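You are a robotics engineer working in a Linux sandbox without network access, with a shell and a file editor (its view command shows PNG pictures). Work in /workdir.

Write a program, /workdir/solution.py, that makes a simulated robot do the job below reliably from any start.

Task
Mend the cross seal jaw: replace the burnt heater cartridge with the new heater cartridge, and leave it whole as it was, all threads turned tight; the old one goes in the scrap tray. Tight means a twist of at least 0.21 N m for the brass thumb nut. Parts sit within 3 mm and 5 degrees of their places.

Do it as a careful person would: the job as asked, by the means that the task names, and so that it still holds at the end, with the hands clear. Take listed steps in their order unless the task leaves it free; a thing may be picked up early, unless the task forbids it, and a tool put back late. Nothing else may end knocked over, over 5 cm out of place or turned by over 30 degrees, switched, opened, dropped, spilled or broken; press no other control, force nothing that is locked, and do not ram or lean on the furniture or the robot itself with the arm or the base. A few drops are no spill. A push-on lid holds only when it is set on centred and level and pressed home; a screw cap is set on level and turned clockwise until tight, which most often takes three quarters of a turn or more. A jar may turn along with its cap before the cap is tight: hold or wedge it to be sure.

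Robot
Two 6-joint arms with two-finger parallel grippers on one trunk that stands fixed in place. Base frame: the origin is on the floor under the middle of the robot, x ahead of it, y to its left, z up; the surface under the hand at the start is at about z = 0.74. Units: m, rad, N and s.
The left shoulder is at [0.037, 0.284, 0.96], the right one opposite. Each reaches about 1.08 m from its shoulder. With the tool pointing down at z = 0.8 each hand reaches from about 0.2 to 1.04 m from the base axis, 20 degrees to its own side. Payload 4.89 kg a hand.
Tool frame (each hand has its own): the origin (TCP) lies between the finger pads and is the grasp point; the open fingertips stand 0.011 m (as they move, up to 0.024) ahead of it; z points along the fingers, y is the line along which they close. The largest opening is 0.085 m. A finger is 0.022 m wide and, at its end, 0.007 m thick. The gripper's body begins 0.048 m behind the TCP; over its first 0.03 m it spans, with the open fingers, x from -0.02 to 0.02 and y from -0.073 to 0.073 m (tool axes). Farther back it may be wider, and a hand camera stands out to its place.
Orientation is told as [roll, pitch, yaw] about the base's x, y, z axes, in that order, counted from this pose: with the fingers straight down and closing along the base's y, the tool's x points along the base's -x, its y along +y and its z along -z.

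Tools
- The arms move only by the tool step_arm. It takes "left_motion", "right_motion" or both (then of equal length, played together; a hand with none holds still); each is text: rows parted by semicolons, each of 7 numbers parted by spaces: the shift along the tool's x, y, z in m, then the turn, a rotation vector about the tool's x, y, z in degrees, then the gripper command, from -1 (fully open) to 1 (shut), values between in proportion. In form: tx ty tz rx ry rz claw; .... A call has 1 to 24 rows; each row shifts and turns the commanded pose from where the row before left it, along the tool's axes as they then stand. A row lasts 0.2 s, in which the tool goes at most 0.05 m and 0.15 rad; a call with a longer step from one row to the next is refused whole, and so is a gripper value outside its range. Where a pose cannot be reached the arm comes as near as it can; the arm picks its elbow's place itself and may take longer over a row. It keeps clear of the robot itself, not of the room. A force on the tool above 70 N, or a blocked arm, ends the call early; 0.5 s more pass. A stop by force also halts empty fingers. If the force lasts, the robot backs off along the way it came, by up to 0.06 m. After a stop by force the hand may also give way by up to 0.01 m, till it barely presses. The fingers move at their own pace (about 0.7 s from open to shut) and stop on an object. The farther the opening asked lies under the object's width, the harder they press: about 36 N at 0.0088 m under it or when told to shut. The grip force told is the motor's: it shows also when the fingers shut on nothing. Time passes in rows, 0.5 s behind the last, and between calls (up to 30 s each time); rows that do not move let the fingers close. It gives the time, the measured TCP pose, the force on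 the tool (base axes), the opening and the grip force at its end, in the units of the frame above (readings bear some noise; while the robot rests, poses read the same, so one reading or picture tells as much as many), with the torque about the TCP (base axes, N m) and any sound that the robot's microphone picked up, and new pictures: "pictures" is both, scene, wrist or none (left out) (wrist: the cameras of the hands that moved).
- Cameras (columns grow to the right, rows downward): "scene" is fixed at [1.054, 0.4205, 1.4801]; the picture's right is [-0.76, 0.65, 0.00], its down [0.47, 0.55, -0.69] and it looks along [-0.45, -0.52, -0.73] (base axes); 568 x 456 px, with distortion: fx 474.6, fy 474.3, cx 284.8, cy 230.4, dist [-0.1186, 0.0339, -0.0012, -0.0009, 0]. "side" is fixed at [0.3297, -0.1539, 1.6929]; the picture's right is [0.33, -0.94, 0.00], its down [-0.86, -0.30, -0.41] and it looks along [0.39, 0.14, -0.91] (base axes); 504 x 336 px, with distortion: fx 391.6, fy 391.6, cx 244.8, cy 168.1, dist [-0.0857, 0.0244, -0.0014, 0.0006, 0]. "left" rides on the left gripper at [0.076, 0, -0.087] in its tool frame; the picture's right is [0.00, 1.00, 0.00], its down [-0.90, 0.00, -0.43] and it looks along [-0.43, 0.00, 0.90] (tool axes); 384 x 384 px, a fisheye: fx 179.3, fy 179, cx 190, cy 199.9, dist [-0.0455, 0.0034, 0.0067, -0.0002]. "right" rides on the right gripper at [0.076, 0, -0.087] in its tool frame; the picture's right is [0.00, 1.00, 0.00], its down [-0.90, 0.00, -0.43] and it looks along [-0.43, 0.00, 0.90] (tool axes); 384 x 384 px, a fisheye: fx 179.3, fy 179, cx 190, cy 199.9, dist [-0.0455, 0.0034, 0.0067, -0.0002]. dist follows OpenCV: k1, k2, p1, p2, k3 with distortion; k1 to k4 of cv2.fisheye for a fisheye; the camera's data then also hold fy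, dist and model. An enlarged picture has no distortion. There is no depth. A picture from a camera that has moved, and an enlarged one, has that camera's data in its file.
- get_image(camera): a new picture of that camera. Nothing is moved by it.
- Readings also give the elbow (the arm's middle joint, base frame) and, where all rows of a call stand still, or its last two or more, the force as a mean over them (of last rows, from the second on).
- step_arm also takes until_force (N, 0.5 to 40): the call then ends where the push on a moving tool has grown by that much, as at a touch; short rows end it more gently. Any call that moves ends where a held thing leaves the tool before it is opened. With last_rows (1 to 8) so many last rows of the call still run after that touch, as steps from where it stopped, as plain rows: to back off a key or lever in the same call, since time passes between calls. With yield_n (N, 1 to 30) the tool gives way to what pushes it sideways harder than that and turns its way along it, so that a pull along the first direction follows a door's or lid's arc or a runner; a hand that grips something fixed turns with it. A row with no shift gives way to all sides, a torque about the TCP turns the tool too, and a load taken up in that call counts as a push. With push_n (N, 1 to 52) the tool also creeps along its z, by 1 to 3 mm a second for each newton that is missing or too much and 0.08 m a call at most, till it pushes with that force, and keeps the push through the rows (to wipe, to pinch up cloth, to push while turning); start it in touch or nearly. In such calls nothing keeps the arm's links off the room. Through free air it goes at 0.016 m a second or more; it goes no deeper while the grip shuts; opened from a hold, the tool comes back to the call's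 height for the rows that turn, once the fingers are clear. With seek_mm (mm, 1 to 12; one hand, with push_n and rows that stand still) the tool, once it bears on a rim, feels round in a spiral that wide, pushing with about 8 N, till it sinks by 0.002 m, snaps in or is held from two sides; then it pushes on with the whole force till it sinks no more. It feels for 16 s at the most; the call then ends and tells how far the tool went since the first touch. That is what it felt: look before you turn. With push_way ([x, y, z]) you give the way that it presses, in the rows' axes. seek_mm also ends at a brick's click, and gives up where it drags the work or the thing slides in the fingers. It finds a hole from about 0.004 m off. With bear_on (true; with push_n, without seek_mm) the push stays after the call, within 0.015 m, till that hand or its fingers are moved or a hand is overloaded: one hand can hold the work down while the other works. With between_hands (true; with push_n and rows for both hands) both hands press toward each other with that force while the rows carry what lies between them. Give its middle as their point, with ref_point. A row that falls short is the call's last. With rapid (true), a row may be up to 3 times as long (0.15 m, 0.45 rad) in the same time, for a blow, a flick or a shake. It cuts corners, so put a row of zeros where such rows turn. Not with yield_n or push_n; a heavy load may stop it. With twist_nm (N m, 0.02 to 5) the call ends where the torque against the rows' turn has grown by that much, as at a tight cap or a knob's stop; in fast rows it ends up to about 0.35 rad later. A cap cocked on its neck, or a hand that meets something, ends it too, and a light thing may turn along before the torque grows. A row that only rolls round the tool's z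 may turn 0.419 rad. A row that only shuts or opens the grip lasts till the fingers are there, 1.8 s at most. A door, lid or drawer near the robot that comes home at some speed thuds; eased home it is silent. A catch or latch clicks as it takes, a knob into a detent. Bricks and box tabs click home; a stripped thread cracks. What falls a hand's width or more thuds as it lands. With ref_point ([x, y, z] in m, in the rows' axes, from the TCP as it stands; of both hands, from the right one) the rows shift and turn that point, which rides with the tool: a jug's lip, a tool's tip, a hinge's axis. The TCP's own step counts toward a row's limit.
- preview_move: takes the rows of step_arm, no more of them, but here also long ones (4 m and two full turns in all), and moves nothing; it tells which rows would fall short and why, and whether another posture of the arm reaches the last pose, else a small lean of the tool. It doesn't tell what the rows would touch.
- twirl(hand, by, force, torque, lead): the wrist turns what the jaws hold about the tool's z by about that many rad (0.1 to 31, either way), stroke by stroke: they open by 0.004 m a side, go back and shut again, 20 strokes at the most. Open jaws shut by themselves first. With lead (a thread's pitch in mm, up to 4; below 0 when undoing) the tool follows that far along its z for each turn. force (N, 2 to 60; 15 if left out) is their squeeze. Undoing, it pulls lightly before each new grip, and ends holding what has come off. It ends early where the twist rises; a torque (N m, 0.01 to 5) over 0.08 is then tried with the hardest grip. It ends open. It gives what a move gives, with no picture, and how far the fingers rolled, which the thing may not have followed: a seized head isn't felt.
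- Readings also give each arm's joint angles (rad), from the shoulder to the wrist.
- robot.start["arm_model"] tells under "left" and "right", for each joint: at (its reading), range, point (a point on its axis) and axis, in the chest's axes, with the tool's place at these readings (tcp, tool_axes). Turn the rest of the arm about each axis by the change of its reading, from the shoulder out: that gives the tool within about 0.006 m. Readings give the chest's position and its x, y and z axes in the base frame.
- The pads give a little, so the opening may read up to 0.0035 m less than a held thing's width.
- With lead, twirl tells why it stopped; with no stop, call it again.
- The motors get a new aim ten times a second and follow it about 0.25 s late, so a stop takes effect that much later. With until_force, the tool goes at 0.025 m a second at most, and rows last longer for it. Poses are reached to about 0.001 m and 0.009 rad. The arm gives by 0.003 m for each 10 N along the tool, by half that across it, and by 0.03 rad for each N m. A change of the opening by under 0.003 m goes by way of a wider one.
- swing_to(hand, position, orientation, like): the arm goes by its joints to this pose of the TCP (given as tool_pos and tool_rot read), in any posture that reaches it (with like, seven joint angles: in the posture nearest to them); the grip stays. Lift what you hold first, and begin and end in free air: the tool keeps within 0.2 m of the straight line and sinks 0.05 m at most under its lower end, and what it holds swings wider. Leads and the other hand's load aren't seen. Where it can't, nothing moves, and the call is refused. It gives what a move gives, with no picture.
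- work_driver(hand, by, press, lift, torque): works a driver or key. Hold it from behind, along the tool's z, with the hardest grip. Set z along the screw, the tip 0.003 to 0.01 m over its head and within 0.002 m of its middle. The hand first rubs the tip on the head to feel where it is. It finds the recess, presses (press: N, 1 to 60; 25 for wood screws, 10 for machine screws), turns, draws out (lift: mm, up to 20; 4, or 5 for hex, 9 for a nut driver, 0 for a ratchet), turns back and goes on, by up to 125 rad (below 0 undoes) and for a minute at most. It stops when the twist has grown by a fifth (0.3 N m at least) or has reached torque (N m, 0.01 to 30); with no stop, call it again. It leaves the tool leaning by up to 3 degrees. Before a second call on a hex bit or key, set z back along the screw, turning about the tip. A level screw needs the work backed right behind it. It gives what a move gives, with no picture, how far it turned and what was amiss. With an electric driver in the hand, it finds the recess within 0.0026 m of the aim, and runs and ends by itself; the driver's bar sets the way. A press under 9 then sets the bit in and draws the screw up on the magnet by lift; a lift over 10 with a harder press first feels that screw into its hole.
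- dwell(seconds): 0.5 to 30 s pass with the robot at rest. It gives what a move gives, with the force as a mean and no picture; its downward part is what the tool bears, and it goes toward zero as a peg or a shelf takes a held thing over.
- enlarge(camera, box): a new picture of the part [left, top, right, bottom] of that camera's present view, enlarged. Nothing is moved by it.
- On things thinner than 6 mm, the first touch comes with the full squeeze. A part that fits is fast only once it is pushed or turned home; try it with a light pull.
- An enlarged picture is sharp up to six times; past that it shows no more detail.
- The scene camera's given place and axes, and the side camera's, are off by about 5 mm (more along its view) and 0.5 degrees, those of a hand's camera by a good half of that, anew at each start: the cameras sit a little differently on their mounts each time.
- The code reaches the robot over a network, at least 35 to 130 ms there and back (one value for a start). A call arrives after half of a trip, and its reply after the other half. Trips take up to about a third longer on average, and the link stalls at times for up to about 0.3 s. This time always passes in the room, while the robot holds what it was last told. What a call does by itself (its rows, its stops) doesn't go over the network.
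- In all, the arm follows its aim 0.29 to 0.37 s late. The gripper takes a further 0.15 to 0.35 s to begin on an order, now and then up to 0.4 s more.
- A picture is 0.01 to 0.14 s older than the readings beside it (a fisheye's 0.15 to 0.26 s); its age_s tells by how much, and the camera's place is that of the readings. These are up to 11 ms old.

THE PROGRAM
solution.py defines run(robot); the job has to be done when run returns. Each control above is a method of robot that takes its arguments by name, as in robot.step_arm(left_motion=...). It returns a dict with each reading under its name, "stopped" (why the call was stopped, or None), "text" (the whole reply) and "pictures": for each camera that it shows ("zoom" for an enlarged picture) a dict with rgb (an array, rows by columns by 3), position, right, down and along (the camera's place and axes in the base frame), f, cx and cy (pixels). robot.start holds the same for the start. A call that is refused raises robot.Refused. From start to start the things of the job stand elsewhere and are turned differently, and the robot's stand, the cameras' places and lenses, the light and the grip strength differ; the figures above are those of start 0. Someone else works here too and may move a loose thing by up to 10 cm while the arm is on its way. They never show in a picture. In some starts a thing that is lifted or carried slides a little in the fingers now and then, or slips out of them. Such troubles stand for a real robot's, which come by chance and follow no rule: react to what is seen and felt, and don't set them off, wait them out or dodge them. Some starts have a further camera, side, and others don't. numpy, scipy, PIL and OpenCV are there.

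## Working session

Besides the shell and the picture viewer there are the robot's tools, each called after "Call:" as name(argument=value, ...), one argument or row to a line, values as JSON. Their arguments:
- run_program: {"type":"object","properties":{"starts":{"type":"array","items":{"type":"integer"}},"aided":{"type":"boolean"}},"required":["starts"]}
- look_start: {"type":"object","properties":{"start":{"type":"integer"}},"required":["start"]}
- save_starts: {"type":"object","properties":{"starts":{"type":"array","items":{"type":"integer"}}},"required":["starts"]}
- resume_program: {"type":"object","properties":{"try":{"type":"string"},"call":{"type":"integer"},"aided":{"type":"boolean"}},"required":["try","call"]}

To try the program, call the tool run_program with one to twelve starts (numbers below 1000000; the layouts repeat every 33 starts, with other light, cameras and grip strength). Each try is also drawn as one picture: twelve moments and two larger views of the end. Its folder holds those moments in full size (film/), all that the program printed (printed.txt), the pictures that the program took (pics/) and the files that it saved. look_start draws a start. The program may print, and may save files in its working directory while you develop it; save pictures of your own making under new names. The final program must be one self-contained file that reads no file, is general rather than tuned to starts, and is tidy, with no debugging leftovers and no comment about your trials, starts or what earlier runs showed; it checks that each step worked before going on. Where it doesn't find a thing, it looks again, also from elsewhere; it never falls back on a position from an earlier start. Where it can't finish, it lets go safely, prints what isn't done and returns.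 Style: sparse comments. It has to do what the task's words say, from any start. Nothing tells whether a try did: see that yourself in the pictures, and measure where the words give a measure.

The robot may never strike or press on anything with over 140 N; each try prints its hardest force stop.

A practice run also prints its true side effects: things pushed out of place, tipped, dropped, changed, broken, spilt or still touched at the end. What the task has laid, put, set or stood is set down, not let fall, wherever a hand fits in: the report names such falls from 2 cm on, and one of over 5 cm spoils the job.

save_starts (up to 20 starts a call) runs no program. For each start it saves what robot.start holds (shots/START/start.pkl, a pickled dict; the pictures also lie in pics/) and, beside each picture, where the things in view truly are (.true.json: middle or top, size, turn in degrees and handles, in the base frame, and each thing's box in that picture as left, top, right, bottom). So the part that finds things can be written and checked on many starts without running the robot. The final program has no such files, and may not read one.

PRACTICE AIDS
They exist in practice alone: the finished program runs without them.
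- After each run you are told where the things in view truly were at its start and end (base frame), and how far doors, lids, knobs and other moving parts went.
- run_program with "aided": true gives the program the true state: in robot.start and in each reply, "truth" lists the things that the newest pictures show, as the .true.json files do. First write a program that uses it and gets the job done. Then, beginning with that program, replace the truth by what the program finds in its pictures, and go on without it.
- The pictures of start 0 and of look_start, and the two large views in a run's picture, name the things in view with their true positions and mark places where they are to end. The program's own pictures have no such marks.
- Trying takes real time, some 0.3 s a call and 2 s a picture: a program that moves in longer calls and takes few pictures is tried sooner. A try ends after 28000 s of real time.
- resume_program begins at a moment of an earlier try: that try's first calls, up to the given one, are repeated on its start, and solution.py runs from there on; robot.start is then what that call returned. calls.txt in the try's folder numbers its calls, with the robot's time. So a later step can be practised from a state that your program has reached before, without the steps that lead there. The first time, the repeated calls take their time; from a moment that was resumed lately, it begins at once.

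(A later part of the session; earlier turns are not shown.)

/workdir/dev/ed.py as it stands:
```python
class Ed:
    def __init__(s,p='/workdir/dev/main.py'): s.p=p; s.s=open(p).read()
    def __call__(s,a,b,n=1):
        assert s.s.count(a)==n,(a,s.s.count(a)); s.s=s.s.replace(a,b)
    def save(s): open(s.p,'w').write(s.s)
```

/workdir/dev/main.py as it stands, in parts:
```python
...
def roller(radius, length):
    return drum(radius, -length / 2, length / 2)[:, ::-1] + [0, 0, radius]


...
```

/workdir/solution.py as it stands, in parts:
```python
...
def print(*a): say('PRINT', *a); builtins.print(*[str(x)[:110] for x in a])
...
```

```bash
cd /workdir; sed -n 330,760p dev/main.py
```

```text
        self.take_measured()

    def read(self, reply):
        self.pos = np.array(reply[self.side + '_tool_pos'])
        self.rot = Rot.from_euler('xyz', reply[self.side + '_tool_rot']).as_matrix() @ DOWN
        self.force = np.array(reply.get(self.side + '_mean force', reply[self.side + '_ft_force']))
        self.width = reply[self.side + '_width']
        self.wrist = reply[self.side + '_joint angles'][-1]
        self.stopped = reply.get('stopped') or ''
        self.aim_lost = 'measured' in self.stopped or 'out of reach' in reply.get('text', '')

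    def measured_yaw(self, near):
        return nearest(np.arctan2(-self.rot[0, 1], self.rot[1, 1]), near, 2 * np.pi)

    def take_measured(self):
        self.aim, self.axes, self.yaw = self.pos.copy(), self.rot.copy(), self.measured_yaw(self.yaw)

    def radius(self, point):
        return norm(np.asarray(point)[..., :2] - self.base, axis=-1)

    def across(self, point):
        """The yaw that lies square to the arm at a point."""
        return np.arctan2(*(point[:2] - self.base)[::-1]) + np.pi / 2

    def from_other(self, point):
        """The way to a point from where the other hand rests."""
        return point[..., :2] - self.rest[:2] * [1, -1]

    def beyond(self, point, spare=0.0):
        """How far a point is from being within reach with so much to spare."""
        crowded = APART + max(spare, 0) / 2 - norm(self.from_other(point), axis=-1)
        return np.maximum(np.maximum(self.radius(point) + spare - REACH, crowded), 0)

    def reaches(self, point, leaning=False):
        return self.beyond(point, -0.07 if leaning else 0) == 0

    def within_reach(self, point):
        point = np.array(point, float)
        limit = np.hypot(np.sqrt(0.812 ** 2 - (point[2] - 0.718) ** 2) + 0.1, 0.134) + 0.23 * norm(self.lean)
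        point[:2] += self.from_other(point) * max(APART / norm(self.from_other(point)) - 1, 0)
        point[:2] = self.base + (point[:2] - self.base) * min(1, limit / self.radius(point))
        return point

    def play(self, rows, **options):
        text = ';'.join(' '.join('%.6f' % v for v in (*row, self.claw)) for row in rows)
        self.read(self.robot.step_arm(**{self.side + '_motion': text}, **options))

    def go(self, point=None, yaw=None, step=0.04, turn=0.14, rest=0, **options):
        """Moves in a straight line; False if the move was stopped on the way."""
        point = self.aim if point is None else self.within_reach(point)
        yaw = self.yaw if yaw is None else yaw
        if abs(yaw - self.yaw) > 0.6 and self.axes[2, 2] < -0.999:
            self.roll(yaw - self.yaw)
        tilt = rz(-self.yaw) @ self.axes
        bend = Rot.from_matrix(tilt.T @ Rot.from_rotvec(self.lean).as_matrix() @ DOWN).as_rotvec()
        count = int(np.ceil(max(1, norm(point - self.aim) / step, (abs(yaw - self.yaw) + norm(bend)) / turn)))
        shift, swing = (point - self.aim) / count, (yaw - self.yaw) / count
        for first in range(0, count, 20):
            rows, axes = [], self.axes
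            for i in range(first + 1, min(first + 20, count) + 1):
                ahead = rz(self.yaw + swing * (i - first)) @ tilt @ Rot.from_rotvec(bend * i / count).as_matrix()
                rows.append([*shift @ axes, *Rot.from_matrix(axes.T @ ahead).as_rotvec(degrees=True)])
                axes = ahead
            done = len(rows)
            self.play(rows + [[0] * 6] * (rest if first + 20 >= count else 0), **options)
            if self.stopped:
                done = np.clip((self.pos - self.aim) @ shift / max(shift @ shift, 1e-12), 0, done)
            self.aim, self.axes, self.yaw = self.aim + shift * done, axes, self.yaw + swing * done
            short = norm(self.pos - self.aim) > 0.02
            if self.aim_lost:
                self.take_measured()
            self.check_held()
            if self.stopped or short:
                return False
        return True

    def roll(self, angle, rise=0.0, **options):
        """Turns about the tool's axis, anticlockwise from above; False if stopped on the way."""
        count = int(np.ceil(max(abs(angle), 1e-3) / 0.41))
        wrist = self.wrist
        self.play([[0, 0, -rise, 0, 0, 0]] + [[0, 0, 0, 0, 0, -np.degrees(angle / count)]] * count, **options)
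        if self.stopped:
            angle = self.measured_yaw(self.yaw + self.sign * (self.wrist - wrist)) - self.yaw
        self.aim, self.axes, self.yaw = self.aim + [0, 0, rise], self.axes @ rz(-angle), self.yaw + angle
        if self.aim_lost:
            self.take_measured()
        self.check_held()
        return not self.stopped

    def wind(self, wrist):
        self.roll(self.sign * (wrist - self.wrist))

    def rise(self, by, **options):
        return self.go(self.aim + [0, 0, by], **options)

    def settle(self, point, **options):
        """Goes to a point and takes out what the arm misses it by."""
        point = self.within_reach(point)
        if not self.go(point, **options):
            return False
        for _ in range(3):
            miss, slew = self.pos - point, self.measured_yaw(self.yaw) - self.yaw
            if norm(miss[:2]) < 0.0006 and abs(miss[2]) < 0.001 and abs(slew) < 0.008:
                break
            self.aim, self.axes = self.aim + 0.7 * miss, rz(0.7 * slew) @ self.axes
            self.go(point)
        return True

    def touch(self, z, force=4):
        """Sinks toward z; True if it met something before."""
        return not self.go([*self.aim[:2], z], step=0.005, until_force=force)

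    def bear(self, depth=0.002):
        self.go([*self.aim[:2], self.pos[2] - depth], rest=2)

    def fingers(self, opening):
        self.claw = 1 - 2 * min(opening, 0.085) / 0.085
        self.play([[0] * 6])
        if self.aim_lost:
            self.take_measured()

    def let_go(self):
        self.held = None
        self.fingers(self.width + 0.014)
        if self.lean.any():
            self.go(self.aim - 0.03 * self.axes[:, 2], step=0.01)
        self.go([*self.aim[:2], max(self.aim[2], HOVER)])

    def check_held(self):
        if self.held and (self.width < self.grasped - 0.004 or 'left the tool' in self.stopped):
            thing = self.held
            thing.pose = np.array([*self.pos[:2], TABLE, nearest(self.yaw)])
            self.held = None
            self.fingers(self.grasped + 0.012)
            raise Lost(thing, 'slipped out of the fingers')

    def travel(self, point, yaw=None, **options):
        """Goes to a point over the table by way of a safe height."""
        if self.aim[2] < HOVER - 0.005:
            self.go([*self.aim[:2], HOVER])
        if not self.held:
            self.claw, self.lean = -1.0, np.zeros(3)
        if not self.go(point, yaw, **options):
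            self.withdraw()
            raise Retry('the way of the %s hand was blocked' % self.side)

    def withdraw(self):
        if self.aim[2] < TABLE + 0.2:
            self.go([*self.aim[:2], TABLE + 0.2])
        self.lean = np.zeros(3)
        if norm(self.aim - self.rest) > 0.01:
            self.go(self.rest, 0)

    def lean_toward(self, point):
        """Past its plain reach the hand leans outward."""
        angle = 0 if self.reaches(point) else (self.radius(point) - REACH + 0.01) / 0.22
        self.lean = -angle * rz(self.across(point) - self.yaw)[:, 0]

    def picture(self):
        self.lens = View(self.robot.get_image(camera=self.side)['pictures'][self.side], self)
        return self.lens

    def closeup(self, centre, radius):
        lens = self.lens or self.picture()
        points = (centre + drum(radius, 0, 0.02) - self.pos) @ self.rot @ lens.rot.T + lens.pos
        uv = lens.pixels(points)
        half = min(max(np.ptp(uv, axis=0).max() / 2, 32), 130)
        middle = np.clip((uv.min(0) + uv.max(0)) / 2, half, 383 - half)
        reply = self.robot.enlarge(camera=self.side, box=[int(v) for v in (*middle - half, *middle + half)])
        return View(reply['pictures']['zoom'], self)


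class Job:
    def __init__(self, robot):
        self.robot = robot
        self.left, self.right = Hand(robot, 'left'), Hand(robot, 'right')
        self.jaw, self.tray = Thing('jaw', JAW), Thing('scrap tray', TRAY)
        self.new = Thing('new cartridge', NEW, (0, 0, 0.032))
        self.burnt = Thing('burnt cartridge', BURNT, (0, 0, 0.032), True)
        self.bar = Thing('crimp bar', BAR, (0, 0, BLOCK_TOP), True, BAR_ON_EDGE)
        self.bushes = [Thing('ceramic bush', BUSH, (x, 0, 0.05), True, BUSH_ON_EDGE) for x in (-STUD, STUD)]
        self.nuts = [Thing('thumb nut', NUT, (x, 0, 0.066), True, NUT_ON_EDGE) for x in (-STUD, STUD)]
        self.parts = [self.new, self.burnt, self.bar, *self.bushes, *self.nuts]
        self.table, self.taken = np.zeros(GRID.shape[:2], bool), []
        self.dragged, self.doubt = np.zeros(2), False

    def other(self, hand):
        return self.right if hand is self.left else self.left

    def home(self, part):
        return np.r_[placed(part.home, self.jaw.pose), self.jaw.pose[3]]

    def studs(self):
        return np.array([self.home(nut)[:2] for nut in self.nuts])

    def lying(self, but):
        return [t for t in (self.jaw, self.tray, *self.parts) if t is not but and t.pose is not None and not t.fitted]

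    # Finding

    def overlook(self, hand, point):
        hand.travel(point, 0, rest=4)
        view = hand.picture()
        other = ndimage.uniform_filter(view.sample(view.likeness('any'), view.pixels(GRID)), 2)
        self.table |= view.sees(GRID) & (other < 0.45)
        return view

    def spot(self, view, thing, tried=(), level=TABLE):
        """The likeliest place of a thing in a picture."""
        last = thing.pose
        alike = [t for t in self.parts if t is not thing and t.kind.colour == thing.kind.colour]
        lying = [t for t in alike if t in self.lying(thing)]
        fitted = [view.pixels(self.home(t)[:3] + [0, 0, 0.01]) for t in alike if t.fitted and t.kind is thing.kind]
        table = GRID[self.margin() > 0.015] if thing in self.parts else GRID
        ranked = [(score - (0 if last is None else norm(pose[:2] - last[:2])), pose)
                  for score, pose in candidates(view, thing.kind, view.pos, 0.45, level)
                  if among(table, pose)
                  and all(norm(pose[:2] - old[:2]) > 0.015 for old in tried)
                  and all(t.distance(pose[:3]) > 0.004 for t in lying)
                  and all(norm(view.pixels(pose[:3]) - uv) > 0.065 * view.pic['f'] for uv in fitted)]
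        if ranked:
            pose = max(ranked, key=lambda item: item[0])[1]
            pose[3] = nearest(pose[3], 0 if last is None else last[3])
            return pose

    def inspect(self, hand, thing, pose, over=None, shapes=None):
        """Measures a thing from close above; None if it isn't there."""
        kind = thing.kind
        point = pose[:3] if over is None else placed(over, pose)
        yaw = pose[3] if abs(pose[3]) < 1.9 else nearest(pose[3])
        if hand.held:
            self.carry(hand, point, yaw, rest=4)
        else:
            hand.travel([*point[:2], HOVER + (0.05 if kind is TRAY else 0)], yaw, rest=4)
        view = hand.closeup(pose[:3], np.hypot(kind.length, kind.width) / 2 + 0.02)
        shapes = shapes or ([kind, thing.on_edge] if thing.fallen else [kind])
        pose, quality = max((best_fit(view, shape, pose) for shape in shapes), key=lambda result: result[1])
        if quality > 0.62 and not (thing in self.parts and self.jaw.distance(pose[:3]) == 0):
            return pose

    def search(self, hand, thing):
        tried = []
        places = [] if thing.pose is None else [(*thing.pose[:2], 1.0)]
        places += [(x, y if hand is self.left else y - 0.3, z) for x, y, z in VANTAGES]
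        for place in places:
            view = self.overlook(hand, place)
            for _ in range(2):
                guess = self.spot(view, thing, tried)
                if guess is None:
                    break
                pose = self.inspect(hand, thing, guess)
                if pose is not None:
                    return pose
                tried.append(guess)

    def feel(self, hand, thing):
        """Finds a part that does not lie flat on the table: its bearing in a picture, its height by touch."""
        tried = [place for place in thing.missed if thing.misses_at(place) > 2]
        level, height = TABLE + 0.02, thing.kind.height
        for turn in (0, -np.pi, -np.pi / 2) * 2:
            hand.travel([*thing.pose[:2], 0.95], hand.across(thing.pose) + turn, rest=4)
            view = hand.closeup(thing.pose[:3], 0.16)
            pose = self.spot(view, thing, tried, level)
            if pose is None:
                continue
            top = self.height(hand, self.clear_of_block(pose))
            if top > self.ground(self.clear_of_block(pose)) + 0.008:
                nearer = (view.eye[2] - top + 0.3 * height) / (view.eye[2] - level - 0.7 * height)
                return np.r_[view.eye[:2] + nearer * (pose[:2] - view.eye[:2]), max(top - height, TABLE), nearest(pose[3])]
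            tried.append(pose)

    def on_jaw(self, pose):
        return (pose[:3] - self.jaw.pose[:3]) @ rz(self.jaw.pose[3])

    def ground(self, pose):
        """How high the shut fingers come to rest at a place if nothing loose lies there."""
        x, y, _ = self.on_jaw(pose)
        levels = [(0, np.inf, np.inf, 0), (0, JAW.length, JAW.width, JAW.height), (0, 0.18, 0.04, BLOCK_TOP)]
        levels += [(side * STUD, 0.008, 0.008, STUD_TOP) for side in (-1, 1)]
        levels += [(p.home[0], p.kind.length, p.kind.width, p.home[2] + p.kind.height) for p in self.parts if p.fitted]
        return TABLE + max(top for middle, length, width, top in levels
                           if abs(x - middle) < length / 2 + 0.011 and abs(y) < width / 2 + 0.007)

    def clear_of_block(self, pose):
        """Where the shut fingers can come down on something that lies beside the jaw's block."""
        x, y, _ = self.on_jaw(pose)
        if abs(x) < 0.1 and 0.022 < abs(y) < 0.03:
            y = np.sign(y) * 0.03
        return np.r_[placed(np.array([x, y, 0]), self.jaw.pose), pose[3]]

    def height(self, hand, pose, expected=None):
        """Feels how high the top of something is."""
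        hand.travel([*pose[:2], HOVER], nearest(pose[3], nearest(hand.yaw)))
        hand.fingers(0)
        if expected is not None:
            hand.go([*pose[:2], min(expected + TIP + 0.022, HOVER)])
        hand.touch(TABLE + TIP + 0.003, 3)
        hand.bear(0.0015)
        top = hand.pos[2] - TIP
        hand.go([*hand.aim[:2], HOVER])
        return top

    def look(self, hand, thing, over=None):
        """Brings the hand over a thing and its pose up to date."""
        thing.askew, known = False, thing.pose
        for _ in range(4):
            last = thing.pose
            pose = None if last is None else self.inspect(hand, thing, np.r_[last[:2], TABLE, last[3]], over)
            if pose is not None and norm(pose[:2] - last[:2]) < 0.006:
                thing.pose = pose
                return
            if pose is None:
                pose = self.search(hand, thing)
            if pose is None:
                break
            thing.pose = pose
        thing.pose = known
        pose = self.feel(hand, thing) if thing in self.parts and known is not None else None
        if pose is None:
            raise Failed('the %s was not found' % thing.name)
        thing.pose, thing.askew = pose, True

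    def find_tray(self):
        for hand in (self.right, self.left):
            self.other(hand).withdraw()
            self.tray.pose = self.search(hand, self.tray)
            if self.tray.pose is not None:
                return
        raise Failed('the scrap tray was not found')

    def survey(self):
        self.right.withdraw()
        self.overlook(self.left, VANTAGES[1])
        self.look(self.left, self.jaw)
        views = []
        for y, z, yaw in ((0, 0, 0), (0.09, 0.03, 0), (-0.09, 0.03, 0), (0, 0.1, 0), (0, 0.1, 1.6), (0, 0, 1.6), (0, 0, -1.6)):
            self.left.travel(self.jaw.pose[:3] + [0, y, HOVER - TABLE + z], yaw, rest=5)
            views.append(self.left.closeup(self.jaw.pose[:3], 0.13))
        mount, pose, quality = calibrate(views, self.jaw.pose)
        if quality < 0.6:
            raise Retry('the views of the jaw do not agree')
        self.left.mount, self.jaw.pose = mount, pose
        self.look(self.left, self.new)

    def margin(self):
        """How far each place is from the edge of the table, as far as that has been seen."""
        table = np.any([self.table] + [thing.distance(GRID) < 0.03 for thing in self.lying(None)], 0)
        table = ndimage.binary_fill_holes(ndimage.binary_closing(np.pad(table, 3), iterations=3))
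        return ndimage.distance_transform_edt(table)[3:-3, 3:-3] * CELL

    def room(self, but):
        """How far each place on the table is from its edges and from other things."""
        taken = [norm(GRID[..., :2] - place, axis=-1) - 0.02 for place in self.taken]
        return np.min([self.margin() - 0.02] + taken + [t.distance(GRID) for t in self.lying(but)], 0)

    def free_place(self, thing, hands):
        room, best = self.room(thing), (np.inf, None)
        start = hands[0]
        cost = norm(GRID[..., :2] - start.pos[:2], axis=-1)
        for hand in hands:
            cost = cost + 20 * hand.beyond(GRID, 0.105)
        for yaw in (nearest(start.yaw), -1.2, -0.6, 0, 0.6, 1.2):
            ends = np.linspace(-0.5, 0.5, 5)[:, None] * (thing.kind.length - thing.kind.width) * rz(yaw)[:2, 0] / CELL
            clear = np.min([ndimage.shift(room, end, order=0) for end in ends], 0)
            total = cost + 8 * np.maximum(0.06 - clear, 0) + 0.02 * abs(yaw - start.yaw)
            i = np.unravel_index(total.argmin(), total.shape)
            if total[i] < best[0]:
                best = total[i], np.r_[GRID[i], yaw]
        return best[1]

    # Taking and setting down

    def close_on(self, hand, thing, width):
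        """Comes down open from above and shuts on the thing."""
        point = thing.pose[:3] + [0, 0, thing.kind.grip] + np.cross(rz(hand.yaw) @ hand.lean, [0, 0, 0.02])
        thing.askew |= hand.lean.any()
        thing.missed.append(thing.pose[:2])
        hand.fingers(width + (0.013 if hand.mount.any() else 0.026))
        hand.go([*point[:2], HOVER])
        if not thing.askew:
            hand.go(point + [0, 0, 0.028], step=0.02)
        if thing.askew or thing.fitted and thing.slim:
            hand.settle([*point[:2], hand.aim[2]])
            hand.touch(max(point[2] - 0.003, TABLE + thing.kind.grip), 3)
            hand.bear(0)
        elif not hand.settle(point + [0, 0, 0.002], step=0.005, until_force=6) or not hand.go(point):
            raise Retry('the fingers met something on the way to the %s' % thing.name)
        hand.fingers(0)
        least = 0.01 if thing.askew and not thing.fitted else width - 0.004
        if not least < hand.width < width + 0.006:
            hand.fingers(width + 0.013)
            raise Retry('the fingers missed the %s' % thing.name)
        thing.missed.clear()
        hand.offset = (thing.pose[:3] - hand.pos) @ hand.rot * [1, 0, 1]

    def draw_up(self, hand):
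        """Raises the held part off the jaw, giving way to the studs."""
        thing, start = hand.held, hand.pos[2]
        top = TABLE + STUD_TOP + thing.kind.grip + 0.004
        for _ in range(8):
            clear = hand.go([*hand.aim[:2], max(top, start)], step=0.005, until_force=11 if thing is self.bar else 7)
            if clear and hand.force[2] > -10:
                return
            hand.go([*hand.aim[:2] + hand.force[:2] * 0.00015, hand.pos[2]], rest=2)
            if hand.force[2] < -10:
                break
        hand.go([*hand.aim[:2], start], step=0.003, until_force=20)
        hand.bear(0)
        thing.pose = np.r_[hand.pos[:2], TABLE, nearest(hand.yaw)]
        hand.let_go()
        raise Lost(thing, 'is stuck')

    def hoist(self, hand, guided=True):
        if hand.held.goes_low():
            hand.go([*hand.aim[:2], LOW + hand.offset[2]], step=0.01)
        elif hand.aim[2] < HOVER - 0.005:
            if guided:
                self.draw_up(hand)
            hand.go([*hand.aim[:2], HOVER], step=0.025)

    def lift(self, hand, thing):
        hand.held, hand.grasped = thing, hand.width
        self.hoist(hand, thing.fitted or thing.askew)
        thing.fitted = False

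    def grasp(self, hand, thing, width):
        hand.go(yaw=nearest(thing.pose[3], hand.yaw))
        self.close_on(hand, thing, width)
        self.lift(hand, thing)

    def is_fast(self, hand):
```

```bash
cd /workdir; sed -n 760,1141p dev/main.py
```

```text
    def is_fast(self, hand):
        """A light pull tells whether the gripped nut is on its thread."""
        back = hand.aim
        fast = not hand.rise(0.014, step=0.002, until_force=5) or hand.force[2] < -5
        if fast:
            hand.go(back)
        return fast

    def regrip(self, hand, wrist):
        hand.fingers(NUT.width + 0.01)
        hand.wind(wrist)
        hand.fingers(0)
        if abs(hand.width - NUT.width) > 0.004:
            raise Retry('the fingers missed the thumb nut')

    def unscrew(self, hand):
        for stroke in range(12):
            hand.roll(STROKE, PITCH * STROKE / (2 * np.pi))
            if (stroke + 1) * PITCH * STROKE / (2 * np.pi) > THREAD and not self.is_fast(hand):
                return
            self.regrip(hand, -STROKE / 2)
        raise Retry('a thumb nut does not come off')

    def nudge(self, hand, thing):
        """Draws a part away from its neighbours with the fingertips on its top; a cartridge rolls half as far."""
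        ways = [rz(thing.pose[3] + turn)[:, 1] for turn in np.arange(0, 6, np.pi if thing.slim else np.pi / 4)]
        room = self.room(thing) - hand.beyond(GRID, 0.035)
        way = max(ways, key=lambda w: room[norm(GRID - thing.pose[:3] * [1, 1, 0] - 0.04 * w - [0, 0, TABLE], axis=-1) < 0.02].sum())
        start = self.clear_of_block(thing.pose)
        hand.travel([*start[:2], HOVER], start[3])
        hand.fingers(0)
        hand.touch(TABLE + TIP + 0.003, 3)
        z = hand.pos[2] - (0.004 if thing is self.bar else 0.0015)
        for stroke in [0.008] * 4 if thing.slim else [0.03]:
            hand.go([*hand.aim[:2], z], step=0.003, rest=1)
            hand.go(hand.aim + way * stroke, step=0.003, rest=1)
            hand.rise(0.006)
            hand.go(hand.aim - way * stroke / 2)

    def pick(self, hand, thing):
        """Takes a part from where it is; False if it must be looked for anew."""
        if thing.fitted:
            self.look(hand, self.jaw, thing.home)
            thing.pose = self.home(thing)
            if thing.misses_at(thing.pose) > 1:
                thing.fitted = False
                return False
        else:
            self.look(hand, thing)
        if not hand.reaches(thing.pose, leaning=not thing.fitted):
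            return False
        if not thing.fitted and hand.reaches(thing.pose):
            if thing.misses_at(thing.pose) % 2:
                thing.missed.append(thing.pose[:2])
                self.nudge(hand, thing)
                return False
            near_jaw = self.jaw.distance(thing.pose[:3]) < 0.04
            if near_jaw and thing.kind.length == thing.kind.width:
                x, y, _ = np.abs(self.on_jaw(thing.pose))
                thing.pose[3] = self.jaw.pose[3] + np.pi / 2 * (y > max(0.02, x - 0.065))
            if thing.fallen and hand is self.left and not (thing.askew or near_jaw):
                self.stand_up(hand, thing)
                return False
        thing.askew |= thing.fallen
        threaded = thing.fitted and thing.kind is NUT
        if threaded:
            hand.wind(-STROKE / 2)
        else:
            hand.go(yaw=nearest(thing.pose[3], hand.yaw))
        hand.lean_toward(thing.pose)
        self.close_on(hand, thing, thing.kind.width)
        if threaded:
            self.unscrew(hand)
        self.lift(hand, thing)
        return True

    def fetch(self, hand, thing):
        """Ends with the part squarely in this hand, by way of the table and the other hand if need be."""
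        for _ in range(10):
            self.bring_near()
            taker = self.left if thing.fitted else hand
            if not thing.fitted and not hand.reaches(thing.pose):
                taker = min(self.left, self.right, key=lambda h: h.radius(thing.pose))
            self.other(taker).withdraw()
            if self.pick(taker, thing):
                if taker is hand and not thing.askew:
                    return
                self.park(taker, hand)
        raise Retry('the %s could not be taken' % thing.name)

    def route(self, hand, goal):
        """The shortest way round the studs; None if there is none."""
        corners = placed(np.array([[x, y, 0] for x in (-0.15, 0, 0.15) for y in (-0.075, 0.075)]), self.jaw.pose)
        table = GRID[self.margin() > 0.06]
        corners = [point[:2] for point in corners if hand.reaches(point) and among(table, point)]
        ways = [np.array([hand.aim[:2], *via, goal[:2]]) for n in range(4) for via in permutations(corners, n)]
        clear = [w for w in ways if norm(np.linspace(w[:-1], w[1:], 30)[..., None, :] - self.studs(), axis=-1).min() > 0.061]
        return min(clear, key=lambda w: norm(np.diff(w, axis=0), axis=1).sum() + 0.01 * len(w), default=None)

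    def carry(self, hand, goal, yaw, **options):
        """Brings the held part over a place."""
        way = self.route(hand, goal) if hand.held.goes_low() else None
        if way is None:
            return hand.travel([*goal[:2], HOVER], yaw, **options)
        self.hoist(hand)
        for point in way[1:]:
            if not hand.go([*point, hand.aim[2]], yaw, step=0.025, **options):
                raise Retry('the way of the %s was blocked' % hand.held.name)

    def set_down(self, hand, pose, slack=0.008):
        thing, z = hand.held, pose[2] + hand.held.kind.grip
        self.carry(hand, pose, pose[3])
        hand.go([*pose[:2], z + (0.055 if thing.askew else 0.035)])
        hand.touch(z - 0.008, 3)
        hand.bear(0.001)
        if hand.pos[2] > z + slack:
            self.taken.append(pose[:2])
            return False
        thing.pose = np.r_[(hand.pos + hand.rot @ hand.offset)[:2], pose[2:]]
        hand.let_go()
        return True

    def park(self, hand, *others):
        for slack in (0.008, 0.008, 0.03, np.inf):
            if self.set_down(hand, self.free_place(hand.held, (hand, *others)), slack + 0.012 * hand.held.askew):
                return

    # Righting a fallen part

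    def open_place(self, hand, thing):
        """The place with most room for the hand to lean across the arm."""
        room = ndimage.minimum_filter1d(self.room(thing), int(0.28 / CELL), axis=1)
        room -= 3 * hand.beyond(GRID, 0.135)
        point = GRID[np.unravel_index(room.argmax(), room.shape)]
        return np.r_[point, min(hand.across(point), 1.7)]

    def is_inverted(self, hand, nut):
        """The fingertips shut on the narrow hub of a nut that lies upside down, and centre it."""
        hand.travel([*nut.pose[:2], HOVER], nearest(nut.pose[3] + np.pi / 2))
        hand.fingers(0.05)
        hand.touch(TABLE + TIP + 0.013)
        hand.fingers(0)
        narrow, nut.pose = hand.width < 0.024, np.r_[hand.pos[:2], TABLE, hand.yaw]
        hand.let_go()
        return narrow

    def swing_over(self, hand):
        """The bar hangs from its end and pivots in the fingers: it is swung past plumb and laid on its other face."""
        bar, foot = hand.held, np.r_[hand.aim[:2], TABLE + 0.012]
        hand.go(foot + [0, 0, 0.19], step=0.01)
        hand.lean = FORTH
        hand.go()
        for angle in np.linspace(0, 1.4, 6):
            hand.go(foot + rz(hand.yaw) @ [0.17 * np.sin(angle), 0, 0.148 * np.cos(angle)], step=0.01, until_force=15)
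        hand.touch(TABLE + 0.016, 8)
        bar.pose[:2] = hand.pos[:2] - 0.078 * rz(hand.yaw)[:2, 0]
        hand.let_go()

    def stand_up(self, hand, thing):
        """Turns the part on if it is not upright: the hand grips it, leans over and sets it down."""
        place, shape = self.open_place(hand, thing), thing.kind
        excess = self.height(hand, thing.pose) - TABLE - shape.height
        if excess > 0.003:
            pose, shape = self.inspect(hand, thing, thing.pose, shapes=[thing.on_edge]), thing.on_edge
            thing.pose = (thing.pose if pose is None else pose) + [0, 0, shape.grip - thing.kind.grip, 0]
        elif shape is BAR and excess < -0.003 or shape is NUT and self.is_inverted(hand, thing):
            self.grasp(hand, thing, shape.width)
            self.set_down(hand, place, np.inf)
            thing.pose[:3] = placed(np.array([-0.062 * (shape is BAR), 0, 0]), thing.pose)
            hand.lean = BACK
        else:
            thing.fallen = False
            return
        self.grasp(hand, thing, shape.width)
        if shape is BAR:
            return self.swing_over(hand)
        self.carry(hand, place, place[3])
        hand.lean = ASIDE if shape is BAR_ON_EDGE else FORTH
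        self.set_down(hand, place - [0, 0, 0.004, 0], np.inf)

    # Fitting

    def sink(self, hand, z, slack):
        """Lowers the held part to z, giving way to what guides it; False if it stands over slack higher."""
        for _ in range(8):
            before = hand.pos[2]
            hand.touch(z - 0.006, 5)
            if hand.pos[2] < z - 0.004:
                raise Retry('the jaw is not under the %s' % hand.held.name)
            hand.bear()
            if hand.pos[2] < z + 0.0016 or before - hand.pos[2] < 0.0006 and norm(hand.force[:2]) < 2.5:
                break
            hand.go(hand.aim + np.r_[hand.force[:2], 0] * 0.00015)
        return hand.pos[2] < z + slack

    def insert(self, hand, entry, seat, slack):
        """Feels the held part into its place on the jaw; entry and seat are heights of its underside."""
        thing = hand.held
        aim = self.home(thing)[:3] - hand.rot @ hand.offset
        entry, seat = (TABLE + z + hand.offset[2] for z in (entry, seat))
        hand.go([*aim[:2], min(hand.aim[2], entry + 0.02)], step=0.02)
        for x, y in PROBES:
            point = aim + hand.rot @ [x / 1000, y / 1000, 0]
            hand.settle([*point[:2], entry + 0.008], step=0.008)
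            if self.sink(hand, max(seat, TABLE + BLOCK_TOP + TIP), slack):
                return
            hand.go([*hand.aim[:2], entry + 0.009], step=0.006)
        raise Retry('the %s did not go into its place' % thing.name)

    def mount(self, hand):
        thing = hand.held
        self.look(hand, self.jaw, thing.home)
        if not hand.reaches(self.home(thing)):
            raise Retry('the jaw is out of reach')
        hand.go(yaw=nearest(self.jaw.pose[3], hand.yaw))
        if thing.kind is NUT:
            hand.wind(STROKE / 2)
            self.insert(hand, STUD_TOP, thing.home[2] + THREAD, 0.0035)
            hand.roll(-STROKE, -PITCH * STROKE / (2 * np.pi))
            if not self.is_fast(hand):
                raise Retry('the thumb nut did not take the thread')
            hand.held, thing.fitted = None, True
            self.screw_down(hand)
        else:
            self.insert(hand, BLOCK_TOP if thing is self.new else STUD_TOP, thing.home[2], 0.0075)
            hand.bear(0)
            thing.fitted = True
        hand.let_go()

    def screw_down(self, hand):
        for _ in range(8):
            self.regrip(hand, STROKE / 2)
            if not hand.roll(-STROKE, -PITCH * STROKE / (2 * np.pi), twist_nm=0.15):
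                break
        for twist in TWISTS:
            hand.fingers(NUT.width + 0.01)
            hand.wind(0.5)
            hand.read(self.robot.twirl(hand=hand.side, by=2.0, force=40, torque=twist, lead=PITCH * 1000))
            hand.yaw += hand.sign * (hand.wrist - 0.5)
            hand.take_measured()
            if 'torque asked' in hand.stopped:
                return
        raise Retry('a thumb nut does not get tight')

    def sits(self, part):
        """Feels whether the top of a fitted part is as high as it should be."""
        top = self.home(part)[2] + part.kind.height
        spots = {self.new: (-0.036, 0.036), self.bar: (0,)}.get(part, [part.home[0]])
        poses = [np.r_[placed(np.array([x, 0, 0]), self.jaw.pose), self.jaw.pose[3]] for x in spots]
        return all(abs(self.height(self.left, pose, top) - top) < 0.002 for pose in poses)

    # The jaw itself

    def drag(self, move):
        jaw = self.jaw
        ends = np.array([jaw.pose[:2], jaw.pose[:2] + move])
        hand = self.left if self.left.radius(ends).max() < 0.905 else min(self.left, self.right, key=lambda h: h.radius(ends).max())
        self.other(hand).withdraw()
        self.look(hand, jaw)
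        if not hand.reaches(jaw.pose):
            raise Failed('the jaw is out of reach')
        hand.go(yaw=nearest(jaw.pose[3], hand.yaw))
        self.close_on(hand, jaw, 0.04)
        start = hand.pos
        hand.go(hand.aim + np.r_[move, 0], step=0.006, rest=2)
        jaw.pose[:2] += (hand.pos - start)[:2]
        self.dragged += (hand.pos - start)[:2]
        hand.go(hand.pos, rest=2)
        hand.let_go()

    def bring_near(self):
        """Slides the jaw toward the left arm if a stud is at the end of its reach."""
        hand, jaw = self.left, self.jaw
        if hand.radius(self.studs()).max() < 0.9:
            return
        room, near = self.room(jaw), GRID[..., :2] - jaw.pose[:2]
        moves = [m for m in near[norm(near, axis=-1) < 0.14][::3] if hand.radius(self.studs() + m).max() < 0.885]
        if not moves:
            raise Failed('the jaw is out of reach')

        def cost(move):
            swept = np.min([jaw.distance(GRID - np.r_[move * k, 0]) for k in (0.5, 1)], 0) == 0
            return norm(move) + 4 * max(0.03 - room[swept].min(), 0)

        self.drag(min(moves, key=cost))

    def put_back(self):
        if norm(self.dragged) > 0.005:
            self.drag(-self.dragged)

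    # The steps

    def take_off(self, thing):
        self.fetch(self.left, thing)
        self.park(self.left)

    def put_on(self, thing):
        if thing.fitted:
            self.take_off(thing)
        if thing is self.bar and self.doubt:
            self.look(self.left, self.jaw)
            if not (self.new.fitted and self.sits(self.new)):
                self.put_on(self.new)
        self.fetch(self.left, thing)
        self.mount(self.left)
        if thing.kind is not BUSH and not self.sits(thing):
            raise Retry('the %s does not sit right' % thing.name)

    def in_tray(self):
        ends = placed(box(BURNT.length, 0, 0, 0), self.burnt.pose)
        return not self.burnt.fitted and self.tray.distance(ends).max() == 0

    def scrap(self):
        hand = self.left if self.left.radius(self.tray.pose) < 0.86 else min(self.left, self.right, key=lambda h: h.radius(self.tray.pose))
        if self.burnt.missed and self.in_tray():
            return
        if self.burnt.fitted:
            self.fetch(self.left, self.burnt)
            self.park(self.left, hand)
        self.fetch(hand, self.burnt)
        self.look(hand, self.tray)
        if not self.set_down(hand, np.r_[self.tray.pose[:2], TABLE + 0.004, nearest(self.tray.pose[3], hand.yaw)]):
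            raise Retry('the burnt cartridge did not reach the floor of the tray')
        self.look(hand, self.tray)
        if not self.in_tray():
            raise Retry('the burnt cartridge is not in the tray')

    def free_hands(self):
        for hand in (self.left, self.right):
            if hand.held:
                self.hoist(hand)
                self.park(hand)
            elif hand.aim[2] < HOVER - 0.005:
                hand.let_go()

    def stand_back(self):
        self.right.withdraw()
        self.left.withdraw()

    def attempt(self, step, *args):
        for tries in range(10):
            self.doubt = tries > 0
            try:
                self.free_hands()
                return step(*args)
            except Retry as trouble:
                print('%s; trying again' % trouble)
                if isinstance(trouble, Lost):
                    part = trouble.thing
                    part.fitted = norm(part.pose[:2] - self.home(part)[:2]) < 0.01
                    part.missed = [self.home(part)[:2]] if part.fitted else []
                    part.fallen = not part.slim
        raise Failed('it went wrong again and again')

    def steps(self):
        yield 'find the scrap tray', self.find_tray
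        yield 'find the jaw and the new cartridge', self.survey
        for thing in (*self.nuts, *self.bushes, self.bar):
            yield 'take off the ' + thing.name, self.take_off, thing
        yield 'put the burnt cartridge in the scrap tray', self.scrap
        for thing in (self.new, self.bar, *self.bushes, *self.nuts):
            yield 'fit the ' + thing.name, self.put_on, thing
        yield 'put the jaw back if it was moved', self.put_back

    def work(self, *steps):
        """Takes the steps in order; gives the names of those left undone."""
        for done, step in enumerate(steps):
            try:
                self.attempt(*step[1:])
            except (Failed, self.robot.Refused) as trouble:
                print('Stopped: %s.' % trouble)
                return [step[0] for step in steps[done:]]
        return []


def run(robot):
    job = Job(robot)
    undone = job.work(*job.steps()) + job.work(('take the hands away', job.stand_back))
    if undone:
        print('Not done: %s.' % '; '.join(undone))
    else:
        print('Done: the new cartridge is in, both nuts are tight, the burnt one is in the scrap tray.')
```

```bash
cd /workdir/dev; cp main.py main_v7.py
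cat > /tmp/e.py <<'EOF'
from ed import Ed
rep=Ed()
rep("roller(0.0054, 0.0945) + [0, 0, 0.0006]", "roller(0.0054, 0.0945) + [0.0007, 0, 0.0006]")
rep.save()
EOF
PYTHONPATH=.:$PYTHONPATH python3 /tmp/e.py; diff main_v7.py main.py; cd /workdir; cp dev/main.py solution.py; python3 -c "import solution; print('ok')"; grep -n -i "truth\|open(\|imwrite\|debug" solution.py
```

```text
90c90
< NEW = Kind('grey', roller(0.0054, 0.0945) + [0, 0, 0.0006], 0.1, 0.012, 0.012, 0.0256, 0.002)
---
> NEW = Kind('grey', roller(0.0054, 0.0945) + [0.0007, 0, 0.0006], 0.1, 0.012, 0.012, 0.0256, 0.002)
ok
```

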